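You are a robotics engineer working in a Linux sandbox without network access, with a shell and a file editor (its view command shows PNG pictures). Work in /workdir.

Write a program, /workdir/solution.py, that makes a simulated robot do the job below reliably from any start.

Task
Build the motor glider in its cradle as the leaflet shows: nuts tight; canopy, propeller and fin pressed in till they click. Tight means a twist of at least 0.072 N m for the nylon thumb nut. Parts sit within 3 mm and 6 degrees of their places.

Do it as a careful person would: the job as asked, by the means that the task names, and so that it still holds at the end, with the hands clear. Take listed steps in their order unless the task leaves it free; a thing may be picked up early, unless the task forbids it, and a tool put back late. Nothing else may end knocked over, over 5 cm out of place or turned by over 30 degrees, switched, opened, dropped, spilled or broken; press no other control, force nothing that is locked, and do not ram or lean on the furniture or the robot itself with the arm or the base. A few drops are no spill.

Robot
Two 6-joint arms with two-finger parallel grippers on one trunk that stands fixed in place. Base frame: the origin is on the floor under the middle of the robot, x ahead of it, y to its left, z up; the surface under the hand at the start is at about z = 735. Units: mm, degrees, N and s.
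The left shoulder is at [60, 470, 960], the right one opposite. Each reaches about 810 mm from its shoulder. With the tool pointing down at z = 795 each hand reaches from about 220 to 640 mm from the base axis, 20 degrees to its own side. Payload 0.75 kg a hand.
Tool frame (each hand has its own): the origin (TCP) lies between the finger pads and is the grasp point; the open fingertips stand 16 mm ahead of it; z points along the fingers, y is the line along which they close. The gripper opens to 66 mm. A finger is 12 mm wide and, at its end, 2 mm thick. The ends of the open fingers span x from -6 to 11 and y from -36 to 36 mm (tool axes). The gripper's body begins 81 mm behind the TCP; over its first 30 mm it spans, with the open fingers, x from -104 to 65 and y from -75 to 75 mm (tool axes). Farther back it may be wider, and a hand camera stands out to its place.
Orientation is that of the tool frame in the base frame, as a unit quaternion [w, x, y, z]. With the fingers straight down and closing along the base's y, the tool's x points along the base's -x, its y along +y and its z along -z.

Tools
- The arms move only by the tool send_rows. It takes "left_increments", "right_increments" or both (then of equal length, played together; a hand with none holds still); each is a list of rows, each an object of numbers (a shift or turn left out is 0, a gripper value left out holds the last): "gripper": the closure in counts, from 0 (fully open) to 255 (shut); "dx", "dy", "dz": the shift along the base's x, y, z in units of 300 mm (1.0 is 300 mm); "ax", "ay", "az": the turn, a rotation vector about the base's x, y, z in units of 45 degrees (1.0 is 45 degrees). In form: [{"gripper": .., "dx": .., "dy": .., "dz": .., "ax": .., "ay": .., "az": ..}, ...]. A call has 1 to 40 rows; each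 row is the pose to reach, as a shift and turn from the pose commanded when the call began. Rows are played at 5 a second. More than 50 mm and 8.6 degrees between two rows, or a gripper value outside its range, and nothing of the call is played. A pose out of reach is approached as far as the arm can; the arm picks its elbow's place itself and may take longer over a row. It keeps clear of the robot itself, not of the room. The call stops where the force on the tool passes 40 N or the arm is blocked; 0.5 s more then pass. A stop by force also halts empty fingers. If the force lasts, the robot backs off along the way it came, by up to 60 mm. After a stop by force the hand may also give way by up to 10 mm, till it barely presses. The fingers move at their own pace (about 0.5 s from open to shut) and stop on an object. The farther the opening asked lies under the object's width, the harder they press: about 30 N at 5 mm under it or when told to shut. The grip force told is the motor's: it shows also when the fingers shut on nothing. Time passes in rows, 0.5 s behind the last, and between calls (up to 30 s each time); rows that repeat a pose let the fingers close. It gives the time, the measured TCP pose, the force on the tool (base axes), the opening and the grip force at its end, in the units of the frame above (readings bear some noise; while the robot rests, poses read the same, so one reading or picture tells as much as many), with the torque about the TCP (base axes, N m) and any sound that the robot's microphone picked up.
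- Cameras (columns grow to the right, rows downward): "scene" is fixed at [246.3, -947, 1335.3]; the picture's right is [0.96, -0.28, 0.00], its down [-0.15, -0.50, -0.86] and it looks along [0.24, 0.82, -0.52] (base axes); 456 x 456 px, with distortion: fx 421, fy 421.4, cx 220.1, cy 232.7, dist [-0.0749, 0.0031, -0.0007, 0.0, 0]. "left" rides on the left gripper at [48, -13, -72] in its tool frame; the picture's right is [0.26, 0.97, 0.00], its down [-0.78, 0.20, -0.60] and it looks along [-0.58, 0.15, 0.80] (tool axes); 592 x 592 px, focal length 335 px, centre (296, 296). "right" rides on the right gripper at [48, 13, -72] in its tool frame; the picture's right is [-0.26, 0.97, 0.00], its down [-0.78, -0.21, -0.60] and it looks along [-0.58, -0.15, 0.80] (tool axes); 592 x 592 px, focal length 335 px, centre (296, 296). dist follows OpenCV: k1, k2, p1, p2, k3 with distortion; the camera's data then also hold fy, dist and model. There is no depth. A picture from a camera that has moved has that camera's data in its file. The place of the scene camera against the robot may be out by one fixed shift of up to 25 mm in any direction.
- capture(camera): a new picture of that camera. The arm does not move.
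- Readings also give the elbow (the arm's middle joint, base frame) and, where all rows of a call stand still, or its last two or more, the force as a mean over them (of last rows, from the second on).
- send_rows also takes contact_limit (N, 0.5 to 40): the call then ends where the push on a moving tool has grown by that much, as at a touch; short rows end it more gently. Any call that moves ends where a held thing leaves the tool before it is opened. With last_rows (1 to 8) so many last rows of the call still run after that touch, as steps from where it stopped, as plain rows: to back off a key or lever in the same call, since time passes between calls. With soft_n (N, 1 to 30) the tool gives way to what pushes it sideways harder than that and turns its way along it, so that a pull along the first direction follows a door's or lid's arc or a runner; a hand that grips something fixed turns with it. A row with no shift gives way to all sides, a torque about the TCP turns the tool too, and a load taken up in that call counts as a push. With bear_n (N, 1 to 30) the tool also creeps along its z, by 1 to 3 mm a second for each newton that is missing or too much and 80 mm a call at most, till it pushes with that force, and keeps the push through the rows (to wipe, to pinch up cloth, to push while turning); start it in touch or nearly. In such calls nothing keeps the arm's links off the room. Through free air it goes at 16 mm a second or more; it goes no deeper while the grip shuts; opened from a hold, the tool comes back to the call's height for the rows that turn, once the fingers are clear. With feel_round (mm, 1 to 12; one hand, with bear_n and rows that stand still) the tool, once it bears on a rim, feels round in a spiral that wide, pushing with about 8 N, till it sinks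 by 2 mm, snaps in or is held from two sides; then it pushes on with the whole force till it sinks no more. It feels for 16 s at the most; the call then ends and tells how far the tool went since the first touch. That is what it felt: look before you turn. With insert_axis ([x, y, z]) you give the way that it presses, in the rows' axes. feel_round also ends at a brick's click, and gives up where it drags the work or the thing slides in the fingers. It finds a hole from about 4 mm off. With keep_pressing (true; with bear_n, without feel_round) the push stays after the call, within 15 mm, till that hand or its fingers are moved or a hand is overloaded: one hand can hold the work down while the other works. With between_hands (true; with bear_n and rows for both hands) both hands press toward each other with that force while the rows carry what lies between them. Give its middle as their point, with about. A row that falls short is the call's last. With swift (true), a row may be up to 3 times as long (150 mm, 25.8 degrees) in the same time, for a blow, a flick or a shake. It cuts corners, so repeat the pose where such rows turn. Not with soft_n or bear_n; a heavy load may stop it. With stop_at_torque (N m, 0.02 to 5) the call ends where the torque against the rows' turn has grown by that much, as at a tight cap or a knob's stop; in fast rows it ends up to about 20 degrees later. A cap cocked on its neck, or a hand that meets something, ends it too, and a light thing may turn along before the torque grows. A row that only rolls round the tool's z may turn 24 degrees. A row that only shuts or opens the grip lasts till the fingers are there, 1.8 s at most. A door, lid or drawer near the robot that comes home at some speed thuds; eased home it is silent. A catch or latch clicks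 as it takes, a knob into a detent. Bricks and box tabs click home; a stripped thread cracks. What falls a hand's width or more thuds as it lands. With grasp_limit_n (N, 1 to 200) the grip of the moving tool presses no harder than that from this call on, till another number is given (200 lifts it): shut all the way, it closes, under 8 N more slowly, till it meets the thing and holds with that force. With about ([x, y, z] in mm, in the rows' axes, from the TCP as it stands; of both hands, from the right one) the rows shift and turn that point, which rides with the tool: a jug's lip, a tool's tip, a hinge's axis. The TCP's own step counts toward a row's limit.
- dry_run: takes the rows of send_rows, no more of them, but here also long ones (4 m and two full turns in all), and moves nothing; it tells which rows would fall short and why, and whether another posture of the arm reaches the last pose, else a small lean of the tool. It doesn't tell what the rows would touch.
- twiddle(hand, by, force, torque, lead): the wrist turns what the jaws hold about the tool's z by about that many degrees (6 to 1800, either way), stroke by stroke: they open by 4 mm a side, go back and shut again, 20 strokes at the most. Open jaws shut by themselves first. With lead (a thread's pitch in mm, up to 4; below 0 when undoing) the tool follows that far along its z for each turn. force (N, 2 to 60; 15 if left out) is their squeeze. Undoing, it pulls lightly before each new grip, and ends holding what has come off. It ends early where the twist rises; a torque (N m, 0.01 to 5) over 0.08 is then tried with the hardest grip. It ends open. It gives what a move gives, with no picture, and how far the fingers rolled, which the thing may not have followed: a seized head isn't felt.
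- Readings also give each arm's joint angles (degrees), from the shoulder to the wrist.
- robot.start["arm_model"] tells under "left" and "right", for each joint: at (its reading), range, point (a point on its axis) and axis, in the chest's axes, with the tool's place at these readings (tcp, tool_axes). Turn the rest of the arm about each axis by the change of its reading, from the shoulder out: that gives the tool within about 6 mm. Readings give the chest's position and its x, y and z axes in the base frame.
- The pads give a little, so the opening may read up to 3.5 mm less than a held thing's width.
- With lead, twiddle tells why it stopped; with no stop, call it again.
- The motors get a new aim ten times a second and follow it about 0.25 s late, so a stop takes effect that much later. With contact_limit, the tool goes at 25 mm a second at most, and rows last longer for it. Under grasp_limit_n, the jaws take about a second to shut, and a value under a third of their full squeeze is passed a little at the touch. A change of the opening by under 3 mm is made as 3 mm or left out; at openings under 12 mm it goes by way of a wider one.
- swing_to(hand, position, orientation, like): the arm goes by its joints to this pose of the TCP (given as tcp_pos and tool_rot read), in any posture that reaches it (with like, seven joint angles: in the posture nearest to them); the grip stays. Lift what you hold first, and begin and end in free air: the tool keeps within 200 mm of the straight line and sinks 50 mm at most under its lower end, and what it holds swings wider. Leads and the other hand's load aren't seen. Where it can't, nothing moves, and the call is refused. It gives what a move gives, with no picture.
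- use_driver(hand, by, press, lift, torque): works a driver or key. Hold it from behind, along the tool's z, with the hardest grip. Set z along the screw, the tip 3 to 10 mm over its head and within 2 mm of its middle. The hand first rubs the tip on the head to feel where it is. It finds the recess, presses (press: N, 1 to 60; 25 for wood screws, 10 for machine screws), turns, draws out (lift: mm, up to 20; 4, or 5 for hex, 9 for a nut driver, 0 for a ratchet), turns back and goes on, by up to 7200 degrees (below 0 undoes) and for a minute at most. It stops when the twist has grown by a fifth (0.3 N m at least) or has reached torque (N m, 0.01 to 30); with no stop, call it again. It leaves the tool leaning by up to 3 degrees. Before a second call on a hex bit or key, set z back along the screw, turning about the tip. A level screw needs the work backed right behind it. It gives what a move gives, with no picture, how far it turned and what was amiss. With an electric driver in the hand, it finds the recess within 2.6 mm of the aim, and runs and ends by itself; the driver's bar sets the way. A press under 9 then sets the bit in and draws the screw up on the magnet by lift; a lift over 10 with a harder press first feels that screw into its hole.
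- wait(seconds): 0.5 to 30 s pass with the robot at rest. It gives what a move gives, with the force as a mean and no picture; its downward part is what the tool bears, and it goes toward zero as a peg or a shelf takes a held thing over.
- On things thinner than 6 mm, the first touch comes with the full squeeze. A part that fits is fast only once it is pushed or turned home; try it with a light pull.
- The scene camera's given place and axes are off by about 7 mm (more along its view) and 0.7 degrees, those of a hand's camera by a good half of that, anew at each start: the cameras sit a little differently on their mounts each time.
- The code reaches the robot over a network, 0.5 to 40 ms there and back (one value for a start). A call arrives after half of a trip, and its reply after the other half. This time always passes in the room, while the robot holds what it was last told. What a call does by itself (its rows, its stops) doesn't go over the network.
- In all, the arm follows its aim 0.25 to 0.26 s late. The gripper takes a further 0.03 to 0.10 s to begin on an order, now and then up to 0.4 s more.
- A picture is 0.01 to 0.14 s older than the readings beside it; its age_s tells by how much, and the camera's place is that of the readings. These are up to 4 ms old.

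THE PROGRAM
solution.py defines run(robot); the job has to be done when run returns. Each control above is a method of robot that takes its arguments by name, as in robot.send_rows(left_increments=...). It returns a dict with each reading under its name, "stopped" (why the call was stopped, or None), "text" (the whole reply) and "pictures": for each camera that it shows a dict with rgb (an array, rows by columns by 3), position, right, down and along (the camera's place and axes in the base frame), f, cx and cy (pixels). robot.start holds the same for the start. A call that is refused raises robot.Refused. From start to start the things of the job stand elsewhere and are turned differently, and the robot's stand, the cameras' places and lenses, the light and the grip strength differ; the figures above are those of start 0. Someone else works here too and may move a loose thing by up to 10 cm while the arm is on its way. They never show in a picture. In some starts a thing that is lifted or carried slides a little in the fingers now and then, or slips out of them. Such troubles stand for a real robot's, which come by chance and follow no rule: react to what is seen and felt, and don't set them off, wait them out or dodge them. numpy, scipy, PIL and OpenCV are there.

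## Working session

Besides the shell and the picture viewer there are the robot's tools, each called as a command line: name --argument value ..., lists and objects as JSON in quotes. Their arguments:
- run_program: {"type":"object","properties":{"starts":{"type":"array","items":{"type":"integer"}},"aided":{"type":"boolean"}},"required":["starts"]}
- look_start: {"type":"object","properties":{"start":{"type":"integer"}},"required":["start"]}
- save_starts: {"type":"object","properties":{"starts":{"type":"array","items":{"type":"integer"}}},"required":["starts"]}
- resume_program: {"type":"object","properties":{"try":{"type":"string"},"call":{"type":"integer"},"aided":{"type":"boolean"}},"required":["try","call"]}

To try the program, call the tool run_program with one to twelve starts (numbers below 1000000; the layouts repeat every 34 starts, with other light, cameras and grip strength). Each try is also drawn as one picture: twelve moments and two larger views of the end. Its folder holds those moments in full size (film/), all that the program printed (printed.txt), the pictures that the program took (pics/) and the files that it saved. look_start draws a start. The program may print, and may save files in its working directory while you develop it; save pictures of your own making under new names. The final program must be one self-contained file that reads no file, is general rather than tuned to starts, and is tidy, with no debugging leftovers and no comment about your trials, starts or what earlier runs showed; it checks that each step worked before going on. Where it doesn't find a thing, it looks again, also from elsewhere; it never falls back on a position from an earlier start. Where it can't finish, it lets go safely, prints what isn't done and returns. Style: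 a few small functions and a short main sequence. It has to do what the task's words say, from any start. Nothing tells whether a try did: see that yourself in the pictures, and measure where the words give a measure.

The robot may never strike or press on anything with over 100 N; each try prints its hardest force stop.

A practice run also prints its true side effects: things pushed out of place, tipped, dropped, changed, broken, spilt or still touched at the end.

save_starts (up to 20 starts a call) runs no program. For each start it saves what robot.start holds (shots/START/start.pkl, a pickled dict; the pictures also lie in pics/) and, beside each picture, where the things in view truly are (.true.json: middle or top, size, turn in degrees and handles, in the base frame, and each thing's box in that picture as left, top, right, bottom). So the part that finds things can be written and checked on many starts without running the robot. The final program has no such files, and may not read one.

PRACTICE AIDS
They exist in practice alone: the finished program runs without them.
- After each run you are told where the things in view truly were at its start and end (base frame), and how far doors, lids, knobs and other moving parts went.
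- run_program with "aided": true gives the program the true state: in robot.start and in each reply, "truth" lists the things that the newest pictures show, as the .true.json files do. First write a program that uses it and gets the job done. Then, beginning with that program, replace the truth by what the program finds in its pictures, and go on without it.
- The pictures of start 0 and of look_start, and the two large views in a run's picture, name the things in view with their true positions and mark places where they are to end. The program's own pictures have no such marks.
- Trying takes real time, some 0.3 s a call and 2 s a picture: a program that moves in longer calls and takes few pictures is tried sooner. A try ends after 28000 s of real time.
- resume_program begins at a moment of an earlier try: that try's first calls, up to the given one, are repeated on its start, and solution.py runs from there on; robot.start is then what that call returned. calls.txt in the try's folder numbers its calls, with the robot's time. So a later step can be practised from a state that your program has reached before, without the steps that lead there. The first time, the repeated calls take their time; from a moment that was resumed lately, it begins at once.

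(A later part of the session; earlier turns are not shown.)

run_program --starts '[34,40,54,57,68,74,88,37,42,59,43,35]' --aided true

```text
start 34: the program ran to its end; ended at 41 s after 28 calls; force stops 0; side effects: none; picture: runs/042_start34/film.png
truly, at the start (base frame, mm): slim battery middle [461.0, 189.0, 757.0], turned 68.0 degrees; glider receiver middle [589.0, 348.0, 757.0], turned 80.0 degrees; tail servo middle [394.0, -507.0, 760.0], turned 123.0 degrees; tail servo middle [346.0, -396.0, 760.0], turned 98.0 degrees; glider wing middle [340.0, -70.0, 769.0], turned 0.0 degrees; glider tailplane middle [475.0, -354.0, 759.0], turned -90.0 degrees; glider canopy middle [532.0, -7.0, 759.0], turned -123.0 degrees; nylon thumb nut middle [519.0, -125.0, 753.0], turned 34.0 degrees; nylon thumb nut middle [557.0, -115.0, 753.0], turned -164.0 degrees; glider fin middle [555.0, -458.0, 789.0], turned -90.0 degrees; glider propeller middle [457.0, 311.0, 768.0], turned -180.0 degrees; glider fuselage middle [470.0, -74.0, 815.0], turned -90.0 degrees; blue project board middle [455.0, -70.0, 771.0], turned -90.0 degrees
truly, at the end (base frame, mm): slim battery middle [461.0, 189.0, 757.0], turned 68.0 degrees; glider receiver middle [589.0, 348.0, 757.0], turned 80.0 degrees; tail servo middle [394.0, -507.0, 760.0], turned 123.0 degrees; tail servo middle [346.0, -396.0, 760.0], turned 98.0 degrees; glider wing middle [340.0, -70.0, 769.0], turned 0.0 degrees; glider tailplane middle [498.0, -184.0, 803.0], turned -90.0 degrees; glider canopy middle [532.0, -7.0, 759.0], turned -123.0 degrees; nylon thumb nut middle [519.0, -125.0, 753.0], turned 34.0 degrees; nylon thumb nut middle [557.0, -115.0, 753.0], turned -164.0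 degrees; glider fin middle [555.0, -458.0, 789.0], turned -90.0 degrees; glider propeller middle [457.0, 311.0, 768.0], turned -180.0 degrees; glider fuselage middle [470.0, -74.0, 815.0], turned -90.0 degrees; blue project board middle [455.0, -70.0, 771.0], turned -90.0 degrees; carbon arm middle [199.0, 634.0, 952.0], turned 3.0 degrees; racing drone middle [408.0, 731.0, 963.0], turned -2.0 degrees
TROUBLE stopped in row 12 (right hand): the held thing left the tool; the commanded pose is now the measured one

start 40: the program ran to its end; ended at 125 s after 75 calls; force stops 0; side effects: none; picture: runs/042_start40/film.png
truly, at the start (base frame, mm): slim battery middle [423.0, 212.0, 757.0], turned -67.0 degrees; glider receiver middle [529.0, 69.0, 757.0], turned -49.0 degrees; tail servo middle [407.0, -199.0, 760.0], turned -68.0 degrees; tail servo middle [312.0, -448.0, 760.0], turned 48.0 degrees; glider wing middle [340.0, -70.0, 769.0], turned 0.0 degrees; glider tailplane middle [475.0, -354.0, 759.0], turned -90.0 degrees; glider canopy middle [519.0, 189.0, 759.0], turned 94.0 degrees; nylon thumb nut middle [557.0, 301.0, 753.0], turned -88.0 degrees; nylon thumb nut middle [518.0, -25.0, 753.0], turned -137.0 degrees; glider fin middle [555.0, -458.0, 789.0], turned -90.0 degrees; glider propeller middle [457.0, 311.0, 768.0], turned -180.0 degrees; glider fuselage middle [470.0, -74.0, 815.0], turned -90.0 degrees; blue project board middle [455.0, -70.0, 771.0], turned -90.0 degrees
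truly, at the end (base frame, mm): slim battery middle [423.0, 212.0, 757.0], turned -67.0 degrees; glider receiver middle [529.0, 69.0, 757.0], turned -49.0 degrees; tail servo middle [407.0, -199.0, 760.0], turned -68.0 degrees; tail servo middle [312.0, -448.0, 760.0], turned 48.0 degrees; glider wing middle [340.0, -70.0, 769.0], turned 0.0 degrees; glider tailplane middle [469.0, -246.0, 813.0], turned -90.0 degrees; glider canopy middle [519.0, 189.0, 759.0], turned 94.0 degrees; nylon thumb nut middle [557.0, 301.0, 753.0], turned -88.0 degrees; nylon thumb nut middle [518.0, -25.0, 753.0], turned -137.0 degrees; glider fin middle [555.0, -458.0, 789.0], turned -90.0 degrees; glider propeller middle [457.0, 311.0, 768.0], turned -180.0 degrees; blue project board middle [455.0, -70.0, 771.0], turned -90.0 degrees; glider fuselage middle [469.0, -74.0, 815.0], turned -90.0 degrees; carbon arm middle [199.0, 634.0, 952.0], turned 3.0 degrees; racing drone middle [408.0, 731.0, 963.0], turned -2.0 degrees; drone prop middle [596.0, 659.0, 953.0], turned -7.0 degrees
TROUBLE the tailplane is not in its seat

start 54: the program ran to its end; ended at 67 s after 42 calls; force stops 0; side effects: gl tail is still touched; picture: runs/042_start54/film.png
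truly, at the start (base frame, mm): slim battery middle [444.0, 194.0, 757.0], turned -66.0 degrees; glider receiver middle [674.0, 330.0, 742.0], turned 93.0 degrees; tail servo middle [423.0, -212.0, 760.0], turned -149.0 degrees; tail servo middle [453.0, -532.0, 748.0], turned 101.0 degrees; glider wing middle [340.0, -70.0, 769.0], turned 0.0 degrees; glider tailplane middle [475.0, -354.0, 759.0], turned -90.0 degrees; glider canopy middle [542.0, 21.0, 759.0], turned 105.0 degrees; nylon thumb nut middle [532.0, 232.0, 753.0], turned -156.0 degrees; nylon thumb nut middle [545.0, -538.0, 742.0], turned 180.0 degrees; glider fin middle [555.0, -458.0, 789.0], turned -90.0 degrees; glider propeller middle [457.0, 311.0, 768.0], turned -180.0 degrees; glider fuselage middle [470.0, -74.0, 815.0], turned -90.0 degrees; blue project board middle [455.0, -70.0, 771.0], turned -90.0 degrees
truly, at the end (base frame, mm): slim battery middle [444.0, 194.0, 757.0], turned -66.0 degrees; glider receiver middle [674.0, 330.0, 742.0], turned 93.0 degrees; tail servo middle [423.0, -212.0, 760.0], turned -149.0 degrees; tail servo middle [453.0, -532.0, 748.0], turned 101.0 degrees; glider wing middle [340.0, -70.0, 769.0], turned 0.0 degrees; glider tailplane middle [469.0, -203.0, 852.0], turned -90.0 degrees; nylon thumb nut middle [532.0, 232.0, 753.0], turned -156.0 degrees; nylon thumb nut middle [545.0, -538.0, 742.0], turned 180.0 degrees; glider fin middle [555.0, -458.0, 789.0], turned -90.0 degrees; glider propeller middle [457.0, 311.0, 768.0], turned -180.0 degrees; glider fuselage middle [470.0, -74.0, 815.0], turned -90.0 degrees; blue project board middle [455.0, -70.0, 771.0], turned -90.0 degrees; drone prop middle [596.0, 659.0, 953.0], turned -7.0 degrees
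TROUBLE the tailplane sits badly in the fingers

start 57: the program ran to its end; ended at 32 s after 25 calls; force stops 0; side effects: none; picture: runs/042_start57/film.png
truly, at the start (base frame, mm): slim battery middle [466.0, 218.0, 757.0], turned -42.0 degrees; glider receiver middle [564.0, 186.0, 757.0], turned 136.0 degrees; tail servo middle [262.0, -227.0, 760.0], turned -71.0 degrees; tail servo middle [355.0, -347.0, 760.0], turned 51.0 degrees; glider wing middle [340.0, -70.0, 769.0], turned 0.0 degrees; glider tailplane middle [475.0, -354.0, 759.0], turned -90.0 degrees; glider canopy middle [543.0, 33.0, 759.0], turned 106.0 degrees; nylon thumb nut middle [525.0, 142.0, 753.0], turned 167.0 degrees; nylon thumb nut middle [537.0, -204.0, 753.0], turned -2.0 degrees; glider fin middle [555.0, -458.0, 789.0], turned -90.0 degrees; glider propeller middle [457.0, 311.0, 768.0], turned -180.0 degrees; glider fuselage middle [470.0, -74.0, 815.0], turned -90.0 degrees; blue project board middle [455.0, -70.0, 771.0], turned -90.0 degrees
truly, at the end (base frame, mm): slim battery middle [466.0, 218.0, 757.0], turned -42.0 degrees; glider receiver middle [564.0, 186.0, 757.0], turned 136.0 degrees; tail servo middle [262.0, -227.0, 760.0], turned -71.0 degrees; tail servo middle [355.0, -347.0, 760.0], turned 51.0 degrees; glider wing middle [340.0, -70.0, 769.0], turned 0.0 degrees; glider tailplane middle [472.0, -356.0, 759.0], turned -90.0 degrees; glider canopy middle [543.0, 33.0, 759.0], turned 105.0 degrees; glider fin middle [555.0, -458.0, 789.0], turned -90.0 degrees; glider propeller middle [457.0, 311.0, 768.0], turned -180.0 degrees; blue project board middle [455.0, -70.0, 771.0], turned -90.0 degrees; glider fuselage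 middle [470.0, -74.0, 815.0], turned -90.0 degrees; carbon arm middle [199.0, 634.0, 952.0], turned 3.0 degrees; racing drone middle [408.0, 731.0, 963.0], turned -2.0 degrees
TROUBLE stopped in row 2 (right hand): the held thing left the tool; the commanded pose is now the measured one

start 68: the program ran to its end; ended at 141 s after 66 calls; force stops 0; side effects: none; picture: runs/042_start68/film.png
truly, at the start (base frame, mm): slim battery middle [461.0, 189.0, 757.0], turned 68.0 degrees; glider receiver middle [589.0, 348.0, 757.0], turned 80.0 degrees; tail servo middle [394.0, -507.0, 760.0], turned 123.0 degrees; tail servo middle [346.0, -396.0, 760.0], turned 98.0 degrees; glider wing middle [340.0, -70.0, 769.0], turned 0.0 degrees; glider tailplane middle [475.0, -354.0, 759.0], turned -90.0 degrees; glider canopy middle [532.0, -7.0, 759.0], turned -123.0 degrees; nylon thumb nut middle [557.0, -115.0, 753.0], turned -164.0 degrees; glider fin middle [555.0, -458.0, 789.0], turned -90.0 degrees; glider propeller middle [457.0, 311.0, 768.0], turned -180.0 degrees; glider fuselage middle [470.0, -74.0, 815.0], turned -90.0 degrees; blue project board middle [455.0, -70.0, 771.0], turned -90.0 degrees
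truly, at the end (base frame, mm): slim battery middle [399.0, 199.0, 757.0], turned 67.0 degrees; glider receiver middle [528.0, 357.0, 757.0], turned 80.0 degrees; tail servo middle [337.0, -498.0, 760.0], turned 124.0 degrees; tail servo middle [287.0, -387.0, 760.0], turned 99.0 degrees; glider wing middle [276.0, -61.0, 769.0], turned 0.0 degrees; glider tailplane middle [415.0, -345.0, 759.0], turned -90.0 degrees; glider canopy middle [465.0, -12.0, 759.0], turned -131.0 degrees; nylon thumb nut middle [495.0, -105.0, 753.0], turned -163.0 degrees; glider fin middle [488.0, -447.0, 789.0], turned -90.0 degrees; glider propeller middle [386.0, 318.0, 768.0], turned -180.0 degrees; glider fuselage middle [401.0, -64.0, 815.0], turned -90.0 degrees; blue project board middle [386.0, -61.0, 771.0], turned -90.0 degrees
TROUBLE the canopy was missed

start 74: the program ran to its end; ended at 138 s after 87 calls; force stops 0; side effects: gl canopy is still touched; picture: runs/042_start74/film.png
truly, at the start (base frame, mm): slim battery middle [423.0, 212.0, 757.0], turned -67.0 degrees; glider receiver middle [529.0, 69.0, 757.0], turned -49.0 degrees; tail servo middle [407.0, -199.0, 760.0], turned -68.0 degrees; tail servo middle [312.0, -448.0, 760.0], turned 48.0 degrees; glider wing middle [340.0, -70.0, 769.0], turned 0.0 degrees; glider tailplane middle [475.0, -354.0, 759.0], turned -90.0 degrees; glider canopy middle [519.0, 189.0, 759.0], turned 94.0 degrees; nylon thumb nut middle [557.0, 301.0, 753.0], turned -88.0 degrees; glider fin middle [555.0, -458.0, 789.0], turned -90.0 degrees; glider propeller middle [457.0, 311.0, 768.0], turned -180.0 degrees; glider fuselage middle [470.0, -74.0, 815.0], turned -90.0 degrees; blue project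 board middle [455.0, -70.0, 771.0], turned -90.0 degrees
truly, at the end (base frame, mm): slim battery middle [423.0, 212.0, 757.0], turned -67.0 degrees; glider receiver middle [529.0, 69.0, 757.0], turned -49.0 degrees; tail servo middle [407.0, -199.0, 760.0], turned -68.0 degrees; tail servo middle [312.0, -448.0, 760.0], turned 48.0 degrees; glider wing middle [340.0, -70.0, 769.0], turned 0.0 degrees; glider tailplane middle [475.0, -355.0, 759.0], turned -90.0 degrees; glider canopy middle [463.0, 60.0, 828.0], turned -92.0 degrees; nylon thumb nut middle [557.0, 301.0, 753.0], turned -88.0 degrees; glider fin middle [555.0, -458.0, 789.0], turned -90.0 degrees; glider propeller middle [457.0, 311.0, 768.0], turned -180.0 degrees; glider fuselage middle [474.0, -72.0, 817.0], turned -90.0 degrees; blue project board middle [455.0, -70.0, 771.0], turned -90.0 degrees
TROUBLE the canopy does not go in

start 88: the program ran to its end; ended at 130 s after 59 calls; force stops 0; side effects: none; picture: runs/042_start88/film.png
truly, at the start (base frame, mm): slim battery middle [444.0, 194.0, 757.0], turned -66.0 degrees; glider receiver middle [674.0, 330.0, 742.0], turned 93.0 degrees; tail servo middle [423.0, -212.0, 760.0], turned -149.0 degrees; tail servo middle [453.0, -532.0, 748.0], turned 101.0 degrees; glider wing middle [340.0, -70.0, 769.0], turned 0.0 degrees; glider tailplane middle [475.0, -354.0, 759.0], turned -90.0 degrees; glider canopy middle [542.0, 21.0, 759.0], turned 105.0 degrees; nylon thumb nut middle [532.0, 232.0, 753.0], turned -156.0 degrees; nylon thumb nut middle [545.0, -538.0, 742.0], turned 180.0 degrees; glider fin middle [555.0, -458.0, 789.0], turned -90.0 degrees; glider propeller middle [457.0, 311.0,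 768.0], turned -180.0 degrees; glider fuselage middle [470.0, -74.0, 815.0], turned -90.0 degrees; blue project board middle [455.0, -70.0, 771.0], turned -90.0 degrees
truly, at the end (base frame, mm): glider receiver middle [674.0, 330.0, 742.0], turned 93.0 degrees; tail servo middle [357.0, -201.0, 760.0], turned -148.0 degrees; tail servo middle [453.0, -532.0, 748.0], turned 101.0 degrees; glider wing middle [269.0, -59.0, 769.0], turned 0.0 degrees; glider tailplane middle [409.0, -343.0, 759.0], turned -90.0 degrees; glider canopy middle [473.0, 32.0, 759.0], turned 105.0 degrees; nylon thumb nut middle [464.0, 243.0, 753.0], turned -157.0 degrees; nylon thumb nut middle [545.0, -538.0, 742.0], turned 180.0 degrees; glider fin middle [477.0, -446.0, 789.0], turned -90.0 degrees; glider propeller middle [381.0, 318.0, 768.0], turned -180.0 degrees; glider fuselage middle [396.0, -63.0, 815.0], turned -90.0 degrees; blue project board middle [380.0, -59.0, 771.0], turned -90.0 degrees; carbon arm middle [199.0, 634.0, 952.0], turned 3.0 degrees; drone prop middle [596.0, 659.0, 953.0], turned -7.0 degrees; racing drone middle [408.0, 731.0, 963.0], turned -2.0 degrees; drone prop middle [710.0, 664.0, 953.0], turned 1.0 degrees
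TROUBLE the canopy is not where it was

start 37: the program ran to its end; ended at 107 s after 56 calls; force stops 0; side effects: none; picture: runs/042_start37/film.png
truly, at the start (base frame, mm): slim battery middle [534.0, 296.0, 757.0], turned -26.0 degrees; glider receiver middle [701.0, 365.0, 757.0], turned 109.0 degrees; tail servo middle [535.0, -372.0, 760.0], turned -40.0 degrees; tail servo middle [522.0, -201.0, 760.0], turned 33.0 degrees; glider wing middle [440.0, -20.0, 769.0], turned 0.0 degrees; glider tailplane middle [575.0, -304.0, 759.0], turned -90.0 degrees; glider canopy middle [594.0, 207.0, 759.0], turned -170.0 degrees; nylon thumb nut middle [636.0, 384.0, 753.0], turned 153.0 degrees; nylon thumb nut middle [639.0, -74.0, 753.0], turned -139.0 degrees; glider fin middle [655.0, -408.0, 789.0], turned -90.0 degrees; glider propeller middle [557.0, 361.0, 768.0], turned -180.0 degrees; glider fuselage middle [570.0, -24.0, 815.0], turned -90.0 degrees; blue project board middle [555.0, -20.0, 771.0], turned -90.0 degrees
truly, at the end (base frame, mm): slim battery middle [416.0, 305.0, 757.0], turned -24.0 degrees; glider receiver middle [580.0, 382.0, 757.0], turned 112.0 degrees; tail servo middle [448.0, -362.0, 760.0], turned -37.0 degrees; tail servo middle [427.0, -191.0, 760.0], turned 36.0 degrees; glider wing middle [437.0, 8.0, 839.0], turned -88.0 degrees; glider tailplane middle [484.0, -292.0, 759.0], turned -87.0 degrees; glider canopy middle [480.0, 219.0, 759.0], turned -167.0 degrees; nylon thumb nut middle [515.0, 398.0, 753.0], turned 156.0 degrees; nylon thumb nut middle [537.0, -59.0, 753.0], turned -137.0 degrees; glider fin middle [567.0, -392.0, 789.0], turned -87.0 degrees; glider propeller middle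 [435.0, 371.0, 768.0], turned -178.0 degrees; glider fuselage middle [461.0, -13.0, 817.0], turned -87.0 degrees; blue project board middle [450.0, -9.0, 771.0], turned -88.0 degrees; racing drone middle [508.0, 781.0, 963.0], turned -2.0 degrees
TROUBLE stopped in row 3 (right hand): the held thing left the tool; the commanded pose is now the measured one

start 42: the program ran to its end; ended at 112 s after 62 calls; force stops 0; side effects: none; picture: runs/042_start42/film.png
truly, at the start (base frame, mm): slim battery middle [451.0, 350.0, 757.0], turned 102.0 degrees; glider receiver middle [698.0, 555.0, 742.0], turned -173.0 degrees; tail servo middle [400.0, -295.0, 760.0], turned 62.0 degrees; tail servo middle [454.0, -257.0, 760.0], turned -4.0 degrees; glider wing middle [440.0, 80.0, 769.0], turned 0.0 degrees; glider tailplane middle [575.0, -204.0, 759.0], turned -90.0 degrees; glider canopy middle [613.0, 357.0, 759.0], turned 25.0 degrees; nylon thumb nut middle [712.0, 438.0, 753.0], turned 104.0 degrees; nylon thumb nut middle [626.0, -274.0, 753.0], turned 19.0 degrees; glider fin middle [655.0, -308.0, 789.0], turned -90.0 degrees; glider propeller middle [557.0, 461.0, 768.0], turned -180.0 degrees; glider fuselage middle [570.0, 76.0, 815.0], turned -90.0 degrees; blue project board middle [555.0, 80.0, 771.0], turned -90.0 degrees
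truly, at the end (base frame, mm): slim battery middle [351.0, 340.0, 757.0], turned 100.0 degrees; tail servo middle [285.0, -304.0, 760.0], turned 61.0 degrees; tail servo middle [340.0, -267.0, 760.0], turned -5.0 degrees; glider wing middle [462.0, 98.0, 837.0], turned -91.0 degrees; glider tailplane middle [462.0, -217.0, 759.0], turned -91.0 degrees; glider canopy middle [513.0, 343.0, 759.0], turned 24.0 degrees; nylon thumb nut middle [512.0, -288.0, 753.0], turned 17.0 degrees; glider fin middle [534.0, -322.0, 789.0], turned -91.0 degrees; glider propeller middle [457.0, 448.0, 768.0], turned 179.0 degrees; glider fuselage middle [462.0, 65.0, 815.0], turned -91.0 degrees; blue project board middle [447.0, 68.0, 771.0], turned -91.0 degrees
TROUBLE the wing is not in its seat

start 59: the program ran to its end; ended at 124 s after 62 calls; force stops 0; side effects: gl wing is still touched; picture: runs/042_start59/film.png
truly, at the start (base frame, mm): slim battery middle [544.0, 502.0, 743.0], turned -172.0 degrees; glider receiver middle [615.0, 274.0, 757.0], turned -17.0 degrees; tail servo middle [531.0, -351.0, 760.0], turned 90.0 degrees; tail servo middle [515.0, -139.0, 760.0], turned 35.0 degrees; glider wing middle [440.0, 30.0, 769.0], turned 0.0 degrees; glider tailplane middle [575.0, -254.0, 759.0], turned -90.0 degrees; glider canopy middle [721.0, 460.0, 759.0], turned 71.0 degrees; nylon thumb nut middle [590.0, 313.0, 753.0], turned 108.0 degrees; nylon thumb nut middle [615.0, -189.0, 753.0], turned -13.0 degrees; glider fin middle [655.0, -358.0, 789.0], turned -90.0 degrees; glider propeller middle [557.0, 411.0, 768.0], turned -180.0 degrees; glider fuselage middle [570.0, 26.0, 815.0], turned -90.0 degrees; blue project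 board middle [555.0, 30.0, 771.0], turned -90.0 degrees
truly, at the end (base frame, mm): tail servo middle [415.0, -362.0, 760.0], turned 88.0 degrees; tail servo middle [405.0, -150.0, 760.0], turned 34.0 degrees; glider wing middle [472.0, 48.0, 856.0], turned -87.0 degrees; glider tailplane middle [461.0, -267.0, 759.0], turned -91.0 degrees; glider canopy middle [627.0, 443.0, 759.0], turned 69.0 degrees; nylon thumb nut middle [503.0, -202.0, 753.0], turned -14.0 degrees; glider fin middle [537.0, -372.0, 789.0], turned -92.0 degrees; glider propeller middle [459.0, 398.0, 768.0], turned 179.0 degrees; glider fuselage middle [461.0, 24.0, 815.0], turned -92.0 degrees; blue project board middle [447.0, 18.0, 771.0], turned -92.0 degrees
TROUBLE stopped in row 1 (left hand): the held thing left the tool; the commanded pose is now the measured one

start 43: the program ran to its end; ended at 312 s after 166 calls; force stops 2, the hardest at 40 N; side effects: none; picture: runs/042_start43/film.png
truly, at the start (base frame, mm): slim battery middle [597.0, 455.0, 743.0], turned -17.0 degrees; glider receiver middle [696.0, 355.0, 757.0], turned -113.0 degrees; tail servo middle [462.0, -399.0, 760.0], turned 143.0 degrees; tail servo middle [490.0, -442.0, 760.0], turned -14.0 degrees; glider wing middle [440.0, -20.0, 769.0], turned 0.0 degrees; glider tailplane middle [575.0, -304.0, 759.0], turned -90.0 degrees; glider canopy middle [593.0, 262.0, 759.0], turned -83.0 degrees; nylon thumb nut middle [664.0, 77.0, 753.0], turned -147.0 degrees; nylon thumb nut middle [631.0, -64.0, 753.0], turned -79.0 degrees; glider fin middle [655.0, -408.0, 789.0], turned -90.0 degrees; glider propeller middle [557.0, 361.0, 768.0], turned -180.0 degrees; glider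 fuselage middle [570.0, -24.0, 815.0], turned -90.0 degrees; blue project board middle [555.0, -20.0, 771.0], turned -90.0 degrees
truly, at the end (base frame, mm): slim battery middle [597.0, 459.0, 743.0], turned -10.0 degrees; glider receiver middle [687.0, 372.0, 757.0], turned -112.0 degrees; glider wing middle [442.0, -11.0, 769.0], turned 2.0 degrees; glider tailplane middle [586.0, -291.0, 759.0], turned -88.0 degrees; glider canopy middle [587.0, 275.0, 759.0], turned -81.0 degrees; nylon thumb nut middle [664.0, 93.0, 753.0], turned -145.0 degrees; nylon thumb nut middle [635.0, -49.0, 753.0], turned -77.0 degrees; glider fin middle [663.0, -392.0, 789.0], turned -88.0 degrees; glider propeller middle [544.0, 372.0, 768.0], turned -178.0 degrees; glider fuselage middle [570.0, -12.0, 815.0], turned -88.0 degrees; blue project board middle [555.0, -8.0, 771.0], turned -88.0 degrees; carbon arm middle [299.0, 684.0, 952.0], turned 3.0 degrees

start 35: the program ran to its end; ended at 216 s after 127 calls; force stops 0; side effects: none; picture: runs/042_start35/film.png
truly, at the start (base frame, mm): slim battery middle [521.0, 176.0, 757.0], turned 65.0 degrees; glider receiver middle [714.0, 311.0, 745.0], turned 149.0 degrees; tail servo middle [319.0, -157.0, 760.0], turned 113.0 degrees; tail servo middle [471.0, -497.0, 760.0], turned 147.0 degrees; glider wing middle [390.0, -70.0, 769.0], turned 0.0 degrees; glider tailplane middle [525.0, -354.0, 759.0], turned -90.0 degrees; glider canopy middle [615.0, 215.0, 759.0], turned -90.0 degrees; glider fin middle [605.0, -458.0, 789.0], turned -90.0 degrees; glider propeller middle [507.0, 311.0, 768.0], turned -180.0 degrees; glider fuselage middle [520.0, -74.0, 815.0], turned -90.0 degrees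; blue project board middle [505.0, -70.0, 771.0], turned -90.0 degrees
truly, at the end (base frame, mm): slim battery middle [519.0, 68.0, 811.0], turned 90.0 degrees; glider receiver middle [520.0, 28.0, 811.0], turned 90.0 degrees; tail servo middle [323.0, -155.0, 760.0], turned 113.0 degrees; tail servo middle [478.0, -495.0, 760.0], turned 147.0 degrees; glider wing middle [393.0, -68.0, 769.0], turned 0.0 degrees; glider tailplane middle [532.0, -352.0, 759.0], turned -89.0 degrees; glider canopy middle [618.0, 218.0, 759.0], turned -90.0 degrees; glider fin middle [602.0, -454.0, 789.0], turned -90.0 degrees; glider propeller middle [504.0, 312.0, 768.0], turned -180.0 degrees; glider fuselage middle [520.0, -71.0, 815.0], turned -90.0 degrees; blue project board middle [505.0, -68.0, 771.0], turned -90.0 degrees; carbon arm middle [249.0, 634.0, 952.0], turned 3.0 degrees
```

```bash
cd /workdir; for s in 34 40 54 57; do echo "== $s"; W=190 dev/lg 042_start$s 60 | grep -v -E 'squares|CHECKPOINT|TRUTH|rehearsed|kind'; done
```

```text
== 34
15 v7 {'name': 'blue project board', 'centre': [455.0, -70.0, 771.0], 'size': [900.0, 390.0, 72.0], 'yaw': -90.0, 'tilt': 0, 'foot_top_z': [735.0, 807.0]}
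16 v7 PLAN tailplane right 2 True 0.00 0.00 [ 15. -176. 64.]
18 v8 measure tailplane 293 293 [-0.01 0.26 0.3 -0.08 0.18 -0.02]
21 v9 measure tailplane 352 352 [ 0.05 -0.07 -0.03 0.11 0.02 -0.07]
22 v9 arrived [-2.98 -0.86 -1.87 -0.23 0.55 -0.17] [-1.8 0.2 1.3]
23 v9 arrived [ 0.58 0.28 1.44 -0.11 -0.03 0.08] [-1.8 -0.5 1. ]
25 v9 gripped 35.40 25.70 59.30 [ 2.78 -0.96 1.14] [-2.3 -0.9 1.2]
26 v10 load tailplane [(307, 307)] [-1.06 -0.22 -0.59 -0.17 0.3 -0.36]
28 v10 !! stopped in row 12 (right hand): the held thing left the tool; the commanded pose is now the measured one {}
28 v10 TROUBLE stopped in row 12 (right hand): the held thing left the tool; the commanded pose is now the measured one
== 40
31 v12 offset 12.51 [0.74 1.05 0. ] [ 0.21 -0.62 0.28]
32 v12 peck 0.81 [-0.74 -0.96 0. ] [-1.9 -0.1 3.9]
33 v12 peck 0.99 [ 0.01 -0.19 0. ] [-0.3 -1.3 3.9]
34 v13 load tailplane [(82, 331), (294, 321)] [ 0.94 -0.01 -1.04 -0.09 18.17 0.02]
34 v13 glider 48 48 [-0.82 0.13 -2.87 0.27 0.07 -0.1 ]
34 v13 offset 6.68 [-0.16 -0.57 0. ] [ 0.27 18.12 0.44]
35 v13 peck 3.52 [-0.12 -1.12 0. ] [-3.5 -1.3 7.9]
36 v14 load tailplane [(134, 321), (264, 316)] [ 0.71 -0.01 -0.58 0.04 12.16 0.05]
36 v14 glider 0 42 [0. 0.44 0. 0. 0. 0. ]
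36 v14 offset 4.95 [-0.61 -1.05 0. ] [-0.33 11.93 0.04]
37 v14 peck 4.69 [ 1.63 -1.41 0. ] [-5. -1.3 9.4]
38 v14 peck 3.98 [-1.56 -0.58 0. ] [-7.8 -2.1 12.7]
39 v14 peck 3.88 [-0.17 -0.38 0. ] [-9. -3.3 12.8]
42 v15 load tailplane [(81, 323), (183, 320)] [-1.38 -0.05 -1.48 -0.03 -0.02 -0.06]
42 v15 glider 100 122 [ 1.04 -0.02 -0.09 -0.03 -0.21 0.18]
42 v15 offset 34.30 [-1.08 42.46 0. ] [ 0.06 0.31 -0.3 ]
45 v16 load tailplane [(135, 313), (207, 310)] [ 1.86 0. 1.84 -0.09 4.68 -0.13]
45 v16 glider 26 49 [ 0.32 -0.06 0.07 0. -0.08 -0.01]
45 v16 offset 10.07 [0.03 0.58 0. ] [0.1 4.27 0.62]
46 v16 peck 1.55 [ 0.44 -1.23 0. ] [-1.5 -0.8 3.2]
47 v16 peck 1.59 [-0.24 -1.44 0. ] [-2.2 -2.2 5.8]
48 v16 peck 1.77 [-0.29 -0.15 0. ] [-1.9 -1.7 4.8]
49 v17 load tailplane [(11, 310), (288, 361)] [ 0.65 -0.06 -0.4 0.4 18.51 0.03]
49 v17 glider 26 48 [-0.08 -0.05 -1.06 -0.25 0.07 0.03]
49 v17 offset 5.47 [-0.48 -0.23 0. ] [ 0.09 18.25 -0.26]
50 v17 peck 1.85 [ 1.47 -0.47 0. ] [-0.8 -1.2 3. ]
51 v17 peck 2.13 [ 0.79 -1.12 0. ] [-1.2 -1.8 4.4]
52 v17 peck 3.12 [-0.2 -0.11 0. ] [-1.6 -2.3 4.4]
55 v18 load tailplane [(57, 363), (9, 303)] [0.93 0.07 0.43 0.16 1.88 0.14]
55 v18 glider 36 36 [-0.55 -0.73 -0.14 0.01 0.14 -0.04]
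55 v18 offset 41.56 [ 3.82 -45.12 0. ] [ 0.12 -0.18 -0.68]
58 v19 load tailplane [(20, 362), (62, 282)] [0.67 0.06 0.36 0.05 0.64 0.07]
58 v19 glider 0 51 [-0. -0.73 -0. 0. 0. 0. ]
58 v19 offset 11.57 [ 0.53 -1.18 0. ] [ 0.49 -0.23 -0.36]
59 v19 peck 2.63 [1.43 0.25 0. ] [-1.6 -1.4 3.3]
60 v19 peck 3.05 [ 1.46 -0.68 0. ] [-1.4 -1.2 3.3]
61 v19 peck 3.84 [0.96 1. 0. ] [-1.5 -0.8 3.9]
62 v20 load tailplane [(61, 354), (52, 269)] [ 1.28 0. 0.92 0.13 0.05 -0.05]
62 v20 glider 48 48 [ 0.07 -0.72 3.23 -1.37 0.19 0.05]
62 v20 offset -2.31 [-0.28 1.28 0. ] [0.86 0.02 0.2 ]
63 v20 peck 1.12 [-1.8 -0.29 0. ] [-0.9 -0.4 2. ]
64 v20 peck 0.39 [-0.81 -0.17 0. ] [-1.2 0.1 0.8]
65 v21 load tailplane [(40, 348), (1, 217)] [1.5 0.03 0.97 0.01 1.04 0.01]
65 v21 glider 48 48 [ 0.08 -2.39 3.6 -1.38 0.18 0.05]
65 v21 offset -1.94 [-0.76 1.76 0. ] [-0.18 0.03 0.01]
66 v21 push 2 -2.52 [-0.53 1.7 0. ] [-0.9 -0.8 1.2]
68 v21 TR [('fuselage', [14.0, -4.0, 68.0], (0.0), 0, [35.0, 100.0]), ('tailplane', [15.0, -176.0, 72.0], (0.0), 21, [39.0, 105.0])]
71 v22 TR [('fuselage', [14.0, -3.0, 68.0], (0.0), 0, [36.0, 100.0]), ('tailplane', [16.0, -176.0, 70.0], (-2.0), 15, [44.0, 95.0])]
72 v23 pinch [ 30.31 -177.13 67.58] 66.00
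74 v23 TR [('fuselage', [14.0, -4.0, 68.0], (0.0), 0, [36.0, 100.0]), ('tailplane', [14.0, -176.0, 66.0], (0.0), 0, [64.0, 69.0])]
75 v24 glider 35 57 [-0.95 -3.78 -0.29 -0.01 0.41 0.06]
75 v24 seated tailplane [(126, 294), (189, 294)] [ 0.2 3.63 0.25 -0.03 -0.4 -0.37]
75 v24 TROUBLE the tailplane is not in its seat
== 54
15 v7 {'name': 'blue project board', 'centre': [455.0, -70.0, 771.0], 'size': [900.0, 390.0, 72.0], 'yaw': -90.0, 'tilt': 0, 'foot_top_z': [735.0, 807.0]}
16 v7 PLAN tailplane right 2 True 0.00 0.00 [ 15. -176. 64.]
18 v8 measure tailplane 295 295 [-0.03 0.22 0.21 -0.06 0.11 -0.02]
21 v9 measure tailplane 348 348 [ 0.01 -0.01 0.03 0.03 0.01 -0.03]
22 v9 arrived [-0.08 -0.1 0.16 -0.04 0.14 -0.1 ] [-1.5 -0.2 0.8]
24 v9 gripped 48.30 4.40 59.30 [ 1.57 -0.05 0.1 ] [-2. -0.2 1.8]
25 v10 load tailplane [(331, 331)] [-0.07 -0.47 0.31 0.22 -0.26 0.1 ]
28 v11 load tailplane [(246, 330), (245, 331)] [ 0.04 0.01 0.15 0.15 -0.86 -0.09]
28 v11 glider 131 131 [-0.06 -0.06 -0. 0.01 -0.46 0.02]
28 v11 offset 43.25 [ 5.92 42.23 0. ] [-0.29 -1.38 -0.01]
31 v12 load tailplane [(294, 331)] [-0.05 -0.03 0.05 0.06 0.02 0.02]
31 v12 glider 49 53 [-0.37 -0.05 -0.03 0. 0.04 -0.02]
31 v12 offset 11.16 [-0.41 0.81 0. ] [ 0. -0.29 -0.03]
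32 v12 peck 0.65 [-0.07 -0.61 0. ] [-1.4 -0.9 3.9]
33 v13 load tailplane [(70, 333), (305, 333)] [ 0.68 -0.07 -0.79 -0.05 19.79 -0.18]
33 v13 glider 44 44 [-0.32 0.01 -1.3 -0.1 0.06 0.03]
33 v13 offset 4.35 [-0.93 -0.67 0. ] [ 0.17 19.51 0.15]
34 v13 peck 2.36 [-1.97 -1.35 0. ] [-2.7 -1.8 4.3]
35 v13 peck 2.55 [-1.52 -1.08 0. ] [-2.7 -1.4 5. ]
36 v14 load tailplane [(99, 331), (275, 328)] [ 0.8 0.08 -2.1 -0.3 16.12 0.33]
36 v14 glider 23 47 [-0.28 -0.05 -2.27 -0.07 0.07 0.01]
36 v14 offset 5.20 [-2.17 -0.96 0. ] [ 0.11 16.12 -0.27]
37 v14 peck 2.78 [-1.26 -1.32 0. ] [-1.5 -1.4 6. ]
38 v14 peck 5.17 [-1.55 -0.65 0. ] [-7.7 -4.7 13.2]
39 v14 peck 6.30 [-1.32 -0.71 0. ] [-11.2 -5.3 17.3]
42 v15 load tailplane [(209, 363), (229, 356)] [-0.09 -0.12 -1.13 0.19 3.96 0.11]
42 v15 glider 96 105 [ 0.16 -0.47 0. -0.01 -0.21 0.03]
42 v15 offset 38.11 [-0.49 43.32 0. ] [-0.53 4.32 -0.33]
42 v15 TROUBLE the tailplane sits badly in the fingers
== 57
15 v7 {'name': 'blue project board', 'centre': [455.0, -70.0, 771.0], 'size': [900.0, 390.0, 72.0], 'yaw': -90.0, 'tilt': 0, 'foot_top_z': [735.0, 807.0]}
16 v7 PLAN tailplane right 2 True 0.00 0.00 [ 15. -176. 64.]
18 v8 measure tailplane 286 286 [-0.01 0.31 0.27 -0.07 0.19 -0.01]
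20 v9 measure tailplane 339 339 [ 0.02 -0.13 0.01 0.1 0. -0.06]
21 v9 arrived [-0.99 -0.16 -0.17 0.17 0.02 -0.04] [-1.7 -0.4 1.1]
22 v9 !! stopped in row 1 (right hand): the held thing left the tool; the commanded pose is now the measured one {}
23 v9 gripped 48.00 6.00 59.30 [-0.29 -0.3 -0.27] [ 0.6 -0.3 1. ]
24 v10 load tailplane [(325, 325)] [-0.44 -0.51 1.1 -0.48 -0.62 -0.23]
25 v10 !! stopped in row 2 (right hand): the held thing left the tool; the commanded pose is now the measured one {}
25 v10 TROUBLE stopped in row 2 (right hand): the held thing left the tool; the commanded pose is now the measured one
```

```bash
cd /workdir; for s in 37 42 59; do echo "== $s"; W=170 dev/lg 042_start$s 70 | grep -v -E 'squares|CHECKPOINT|TRUTH|rehearsed|size|no grid' | awk '/post|stroke|board/{print;next} /PLAN wing/{f=1} f'; done
```

```text
== 37
20 v8 post right 20.00 [-0.37 0.24 0.5 -0.07 0.01 -0.07]
21 v8 stroke [([-111.93, 10.62, -1.9 , -0.02, -0.69, 2.29])] [ 0.7 6.6 -1.7]
30 v11 board [([451.07, -10.68, 751.29]), ([458.91, -12.86, 748.15])] [(2.6036800435217646), (2.319960606845996)]
32 v11 PLAN wing right 8 True 10.00 10.00 [15. 28. 80.]
35 v12 measure wing 254 254 [ 1. 0.1 -0.07 0.1 0.02 0.19]
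38 v13 measure wing 196 198 [ 0.32 -0.06 -0.12 -0.02 0.06 -0.02]
39 v13 arrived [-0.76 -0.64 0.82 0.26 -0.27 -0. ] [-0.1 -0.6 1.1]
41 v13 gripped 22.20 29.20 32 [-1.33 0.85 -0.62] [-0.7 -0.6 1.1]
42 v14 load wing [(165, 166)] [-0.09 -0.01 0.15 -0.01 0.95 0.31]
45 v15 load wing [(138, 174)] [-0.11 0.04 0.11 -0.02 0.28 0.04]
45 v15 glider 44 44 [ 0.05 -1.92 0.03 -0. -0.13 -0.02]
45 v15 offset 94.90 [-45.32 9.52 0. ] [ 0.01 -6.86 34.46]
48 v16 load wing [(157, 175)] [-0.01 0.02 0.07 0.02 0.11 -0.07]
48 v16 glider 54 60 [ 0.42 -1.91 -0.04 0.01 -0.3 0.14]
48 v16 offset 31.95 [5.28 1.17 0. ] [ 0.25 -1.12 -0.21]
49 v16 peck 1.83 [ 0.9 -1.04 0. ] [0. 0.6 3. ]
50 v17 load wing [(156, 167)] [ 0.14 -0.05 -0.03 0.14 2.78 0.01]
50 v17 glider 46 46 [ 0.22 -1.22 -2.2 0.42 -0.16 0.08]
50 v17 offset 18.92 [ 0.89 -1.66 0. ] [ 2.55 -0.19 -0.21]
51 v17 peck 1.05 [-2.25 0.41 0. ] [-0.4 -0.5 2.4]
52 v18 load wing [(153, 167)] [ 0. -0.04 0.02 0.05 0.5 -0.08]
52 v18 glider 42 42 [ 0.43 -0.05 -2.14 0.3 -0.31 0.07]
52 v18 offset 14.25 [-2.49 -0.8 0. ] [0.44 0.36 0.34]
53 v18 push 2 7.11 [-0.51 0.44 0. ] [-3.1 -2.5 10.8]
56 v18 !! stopped in row 3 (right hand): the held thing left the tool; the commanded pose is now the measured one {}
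56 v18 TROUBLE stopped in row 3 (right hand): the held thing left the tool; the commanded pose is now the measured one
== 42
21 v8 post left 20.00 [ 1.05 0.34 -0.28 0.13 -0.23 -0.02]
22 v8 stroke [([-108.82, -11.83, 0.2 , -0.34, -0.51, -1.77])] [ 2.7 -7.1 -0.5]
30 v11 board [([452.61, 69.45, 749.15]), ([453.16, 66.78, 748.75])] [(-1.1568921590940964), (-1.2651922784290335)]
32 v11 PLAN wing left 3 True 5.00 5.00 [15. 28. 80.]
36 v12 measure wing 250 251 [ 0.96 -0.03 0.01 0.01 0.05 0.03]
39 v13 measure wing 225 249 [ 0.15 0.06 0.04 -0.35 0.15 -0. ]
40 v13 arrived [-0.57 -0.3 0.05 0.03 0.06 0.07] [-1.7 3. 0.7]
42 v13 gripped 25.30 29.50 32 [ 0.28 0.37 -0.25] [-1.2 2.9 1.9]
43 v14 load wing [(211, 225)] [-0.12 -0.11 -0.25 -0.05 0.34 0.54]
47 v15 load wing [(181, 234), (186, 234)] [ 0.06 0.01 -0.1 -0.09 0.12 0.05]
47 v15 glider 157 157 [ 0.72 0.29 0.18 -0.06 -0.09 0.01]
47 v15 offset 51.93 [-1.48 0.17 0. ] [ 3.35 0.88 -0.24]
50 v16 load wing [(191, 234)] [ 0.09 0.02 -0.14 0.11 0.03 -0.05]
50 v16 glider 194 194 [ 0.66 0.33 0.3 -0.03 -0.01 0.03]
50 v16 offset 26.72 [-0.03 -0.25 0. ] [-0.07 -0.21 -0.12]
51 v16 peck 0.73 [-0.04 0.37 0. ] [-0.3 -0.6 0.6]
52 v17 load wing [(162, 226), (170, 227)] [ 0.28 0.29 0.11 -0.18 -0.5 -0.27]
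52 v17 glider 215 216 [ 0.51 0.34 -0.85 -0.19 -0.22 -0. ]
52 v17 offset 15.08 [-0.31 -0.09 0. ] [0.6 0.19 0.2 ]
53 v17 push 2 -0.97 [-1.15 -0.24 0. ] [-0.1 0.1 3.4]
55 v17 TR [('fuselage', [15.1, -3.7, 66.0], (0.0), 1, [34.0, 99.0]), ('wing', [14.5, 29.3, 87.0], (0.0), 1, [74.0, 100.0])]
58 v18 TR [('fuselage', [15.1, -3.7, 67.0], (0.0), 0, [34.0, 99.0]), ('wing', [14.5, 30.3, 87.0], (0.0), 1, [74.0, 100.0])]
59 v19 pinch [14.61 -4.38 81.27] 53.80
61 v19 TR [('fuselage', [15.1, -2.7, 68.0], (0.0), 0, [36.0, 100.0]), ('wing', [14.5, 30.3, 90.0], (0.0), 0, [80.0, 100.0])]
62 v20 glider 248 251 [ 0.01 0.9 0.21 -0.03 0.13 -0.03]
62 v20 seated wing [(172, 223), (176, 200)] [-0.94 1.05 -2.07 2.98 -0.03 0.02]
62 v20 TROUBLE the wing is not in its seat
== 59
23 v9 post left 20.00 [ 0.05 -0.58 -0.03 0.2 0.17 -0.14]
24 v9 stroke [([-108.99, -10.93, 0.07, -0.47, -0.76, -1.81])] [ 1.2 -5.9 0.9]
32 v12 board [([448.94, 15.02, 748.97]), ([450.66, 15.37, 749.52])] [(-1.7919382241462192), (-1.7472608924302366)]
34 v12 PLAN wing left 1 True 10.00 10.00 [15. 28. 80.]
38 v13 measure wing 252 252 [ 1.3 -0.24 -0.05 -0.03 -0.11 0.03]
41 v14 measure wing 249 250 [ 0.07 0.11 0.05 -0.23 0.29 0.02]
42 v14 arrived [-0.9 0.24 1.13 0.12 0.16 0.2 ] [-0.7 0.6 -0.1]
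44 v14 gripped 24.40 32.70 32 [-0.7 0.84 0.85] [-0.6 0.6 1.1]
45 v15 load wing [(224, 229)] [-0.56 -0.16 -0.4 -0.97 -0.3 -0.51]
49 v16 load wing [(191, 225)] [ 0.03 -0.08 0.05 -0.08 -0.05 -0.02]
49 v16 glider 152 152 [ 0.76 0.9 0.22 -0.04 -0.01 -0.01]
49 v16 offset 53.12 [0.24 0.37 0. ] [2.81 0.66 0. ]
53 v17 load wing [(184, 225)] [-0.03 0.06 0.02 -0.01 -0.02 -0.05]
53 v17 glider 199 201 [ 0.77 0.99 0.2 -0.07 0.07 0.03]
53 v17 offset 25.43 [0.57 0.28 0. ] [-0.07 0.05 -0.16]
54 v17 peck 3.67 [0.61 0.31 0. ] [0.1 1.2 2.9]
55 v17 peck 1.34 [0.68 1.47 0. ] [ 1.3 -0.5 1.8]
56 v18 load wing [(167, 224), (168, 225)] [-0.06 0.03 0.07 0.04 -0.84 -0.11]
56 v18 glider 182 211 [ 0.42 2.84 -2.89 0.99 -0.14 -0.07]
56 v18 offset 17.89 [ 0.87 -0.75 0. ] [0.12 0.19 0.25]
57 v18 peck 3.91 [ 0.84 -0.01 0. ] [-0.3 0.1 3.8]
58 v19 load wing [(167, 224), (167, 224)] [-0.04 0.01 0.1 -0. -0.32 -0.03]
58 v19 glider 190 210 [ 0.35 6.21 -2.76 0.36 -0.07 -0.19]
58 v19 offset 16.80 [ 1.02 -3.01 0. ] [ 0.88 -0.12 0.5 ]
59 v19 push 2 4.87 [ 0.86 -3.32 0. ] [ 2.2 -0.8 7.6]
62 v19 !! stopped in row 1 (left hand): the held thing left the tool; the commanded pose is now the measured one {}
62 v19 TROUBLE stopped in row 1 (left hand): the held thing left the tool; the commanded pose is now the measured one
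```

```bash
cd /workdir; for s in 68 74 88; do echo "== $s"; W=150 dev/lg 042_start$s 90 | grep -v -E 'squares|CHECKPOINT|TRUTH|rehearsed|size|no grid|arrived' ; done
```

```text
== 68
23 v8 post right 20.00 [ 0.75 0.18 0.23 -0. -0.28 0.31]
24 v8 stroke [([-44.49, 5.04, -0.52, 0.26, -0.27, 0.66])] [2.1 4.7 1.1]
35 v12 board [([412.7 , -65.73, 750.21]), ([404.92, -59.17, 748.24])] [(0.21018784652535474), (0.6891089891802341)]
42 v13 post right 20.00 [ 0.74 0.17 0.14 0.06 -0.08 -0.04]
43 v13 stroke [([-35.35, 4.28, -3.64, -0.09, -0.01, 0.81])] [-2.1 0.7 0.3]
58 v19 board [([386.11, -61. , 750.5 ]), ([378.96, -55.2 , 747.38])] [(0.15583055553377592), (0.6751465438476879)]
58 v19 PLAN canopy left 193 True 35.00 35.00 [ 15. 123.3 64. ]
60 v20 measure canopy 113 158 [ 6.48 0.16 0.03 -0.05 0.04 0.09]
63 v21 measure canopy 126 186 [ 1.51 2.45 0.07 -0.13 -0.02 0.08]
66 v21 gripped 0.00 14.70 42 [ 0.42 -0.06 -0.23] [-0.6 1. 0.5]
66 v21 TROUBLE the canopy was missed
== 74
16 v7 PLAN canopy left 21 True 5.00 5.00 [ 15. 123.3 64. ]
18 v8 measure canopy 122 163 [-0.08 1.54 -0.01 -0.13 -0.01 -0.5 ]
22 v9 measure canopy 132 188 [ 0.1 1.23 0.01 -0.13 0.01 -0.11]
27 v9 gripped 42.60 29.30 42 [-3.94 0.97 1.49] [-0.5 2.8 11.5]
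28 v10 load canopy [(41, 231), (44, 237)] [-0.33 1.23 -1.4 0.3 -0.85 -1.72]
32 v11 load canopy [(36, 217), (92, 226)] [-0.83 -0.15 -0.47 -0.06 -1.53 0.02]
32 v11 glider 54 59 [-0.05 0.09 -0. -0. 0.02 -0.01]
32 v11 offset 56.77 [-29.43 0.75 0. ] [ 0.44 -1.11 0.12]
35 v12 load canopy [(52, 226), (108, 235)] [-0.47 0.09 -0.57 -0.02 -0.85 -0. ]
35 v12 glider 0 6 [0. 0.09 0. 0. 0. 0. ]
35 v12 offset 23.15 [ 0.16 -0.06 0. ] [-0.08 0.19 -0.01]
36 v12 peck -2.44 [-1.03 1.53 0. ] [-2.7 1.9 0.9]
37 v13 load canopy [(48, 230), (114, 241)] [ 0.7 0.16 -0.42 -0.05 -2.37 -0.04]
37 v13 glider 27 35 [ 0.06 0.05 0.07 0.01 -0.07 -0.03]
37 v13 offset 6.35 [-1.12 1.51 0. ] [ 0.29 0.73 -0.11]
38 v13 push 3.00 1.14 [1.3 0.1 0. ] [ 0.5 -0.7 5.4]
39 v13 push 5.50 0.88 [0.46 0.18 0. ] [0. 0.4 6.8]
40 v13 push 8.00 0.78 [0.24 0.28 0. ] [0. 1.7 8.2]
41 v13 push 10.50 0.64 [0.01 0.45 0. ] [ 1.1 0.7 11.1]
42 v13 push 13.00 0.52 [-0.02 0.38 0. ] [ 0.9 2.1 14.2]
43 v13 push 15.50 0.34 [-0.1 0.25 0. ] [ 0.5 1.7 16.3]
44 v13 push 18.00 0.06 [-0.26 0.37 0. ] [ 3. -1.1 19.3]
45 v13 push 20.50 -2.07 [-0.59 0.91 0. ] [ 1. -0.4 18.1]
46 v13 push 23.00 -6.81 [-0.86 1.41 0. ] [ 5.6 -3.2 17.4]
47 v13 push 25.50 -8.66 [-1.02 1.93 0. ] [ 2.1 -0.3 19.2]
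51 v14 load canopy [(5, 218), (63, 207)] [-0.12 0.05 -0.08 0. -0.88 0.02]
51 v14 glider 58 66 [ 0.04 0.91 0.1 0.01 -0.01 -0.02]
51 v14 offset 46.52 [-30.16 -4.86 0. ] [ 0.13 -0.26 -0.69]
54 v15 load canopy [(51, 216), (73, 232)] [-0.91 -0.07 -0.62 0.08 0.06 -0. ]
54 v15 glider 0 8 [0. 0.92 0. 0. 0. 0. ]
54 v15 offset 23.84 [ 0.21 -1.01 0. ] [-0.49 -0.15 0.13]
55 v15 peck 0.73 [-0.46 -0.79 0. ] [ 0.2 -0.5 1.7]
56 v16 load canopy [(54, 216), (77, 237)] [ 0.11 0.16 -0.04 0. 1.42 -0.18]
56 v16 glider 17 28 [-0.03 1. 0.48 0.05 -0.01 0. ]
56 v16 offset 9.50 [-0.66 -0.73 0. ] [ 0.13 -0.04 -0.18]
57 v16 push 3.00 -0.82 [ 0.01 -0.51 0. ] [ 1.5 -0.9 8. ]
58 v16 push 5.50 -0.92 [-0.2 -0.45 0. ] [ 0.8 -0.6 10. ]
59 v16 push 8.00 -1.00 [-0.16 -0.44 0. ] [ 3.2 -1.4 12.1]
60 v16 push 10.50 -1.12 [-0.3 -0.35 0. ] [ 2.5 -1.2 12.3]
61 v16 push 13.00 -1.19 [-0.47 -0.03 0. ] [ 2.7 -2.1 15.8]
62 v16 push 15.50 -1.31 [-0.73 0.15 0. ] [ 0.8 -0.4 16.6]
63 v16 push 18.00 -2.53 [-0.95 0.6 0. ] [ 1.2 -0.3 18.7]
64 v16 push 20.50 -7.22 [-1.68 1.11 0. ] [ 0.1 0.3 17.7]
65 v16 push 23.00 -9.22 [-2.47 1.3 0. ] [ 2. 0.2 19.9]
66 v16 push 25.50 -9.39 [-2.25 1.39 0. ] [-1.2 1.4 21. ]
70 v17 load canopy [(5, 218), (73, 226)] [-0.2 0.07 -0.19 -0.03 -1.41 0.01]
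70 v17 glider 55 67 [ 0.52 2.33 0.07 -0. -0.21 0.03]
70 v17 offset 46.90 [-31.92 -5.64 0. ] [ 0.07 0.03 -0.46]
73 v18 load canopy [(48, 227), (75, 233)] [ 0.06 0.21 -0.41 -0.04 -1.65 -0.2 ]
73 v18 glider 0 7 [0. 2.33 0. 0. 0. 0. ]
73 v18 offset 22.17 [-0.92 -0.02 0. ] [0.29 0.15 0.3 ]
74 v18 peck 0.04 [-0.38 0.3 0. ] [-1. 1.2 0.8]
75 v19 load canopy [(48, 221), (79, 240)] [ 0.3 0.13 0.16 0.01 0.64 -0.31]
75 v19 glider 18 29 [ 0.16 2.49 1.04 0.1 -0.08 -0.02]
75 v19 offset 9.02 [-0.3 0.18 0. ] [-0.12 -0.09 -0.22]
76 v19 push 3.00 -0.24 [-1.27 0.63 0. ] [-1.3 1. 4.9]
77 v19 push 5.50 -1.94 [-1.15 0.38 0. ] [-1.5 1.9 6.8]
78 v19 push 8.00 -2.58 [-0.87 0.05 0. ] [-1.3 2.8 9.7]
79 v19 push 10.50 -3.60 [-0.82 -0.16 0. ] [ 0. 1.3 10.3]
80 v19 push 13.00 -5.98 [-1.65 -0.06 0. ] [-1.4 1.4 12.2]
81 v19 push 15.50 -7.59 [-2.38 -0.12 0. ] [-1.4 1.5 14.7]
82 v19 push 18.00 -8.45 [-2.71 0.04 0. ] [-3. 1.9 17.2]
83 v19 push 20.50 -9.19 [-1.75 0.11 0. ] [-3.2 2. 17.5]
84 v19 push 23.00 -9.19 [-1.24 0. 0. ] [-2.4 2.1 19.4]
85 v19 push 25.50 -9.47 [-0.83 0.07 0. ] [ 1.2 -0.9 24.1]
87 v19 TROUBLE the canopy does not go in
== 88
25 v9 post right 19.80 [ 1.03 0.5 0.67 0.06 -0.16 0.14]
26 v9 stroke [([-44. , 6.18, -0.42, 0.29, -0.52, 0.67])] [3.4 5.3 0.8]
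37 v13 board [([411.7 , -67.58, 746.82]), ([416.9 , -60.32, 749.1 ])] [(-0.0021391077566250204), (0.5012233454574998)]
44 v14 post right 19.80 [ 0.85 0.45 0.05 0.07 -0.07 0.16]
45 v14 stroke [([-32.34, 4.43, -0.16, 0.24, -0.73, 0.55])] [2.9 6.4 1.3]
56 v18 board [([380.58, -63.02, 747.28]), ([385.28, -56.62, 748.64])] [(-0.06309667418624505), (0.4930684063155346)]
56 v18 PLAN canopy right 197 False 25.00 25.00 [ 20. -390. 0.]
59 v19 measure canopy 9 137 [-0.51 -1.47 0. 0. 0. -0.49]
59 v19 TROUBLE the canopy is not where it was
```

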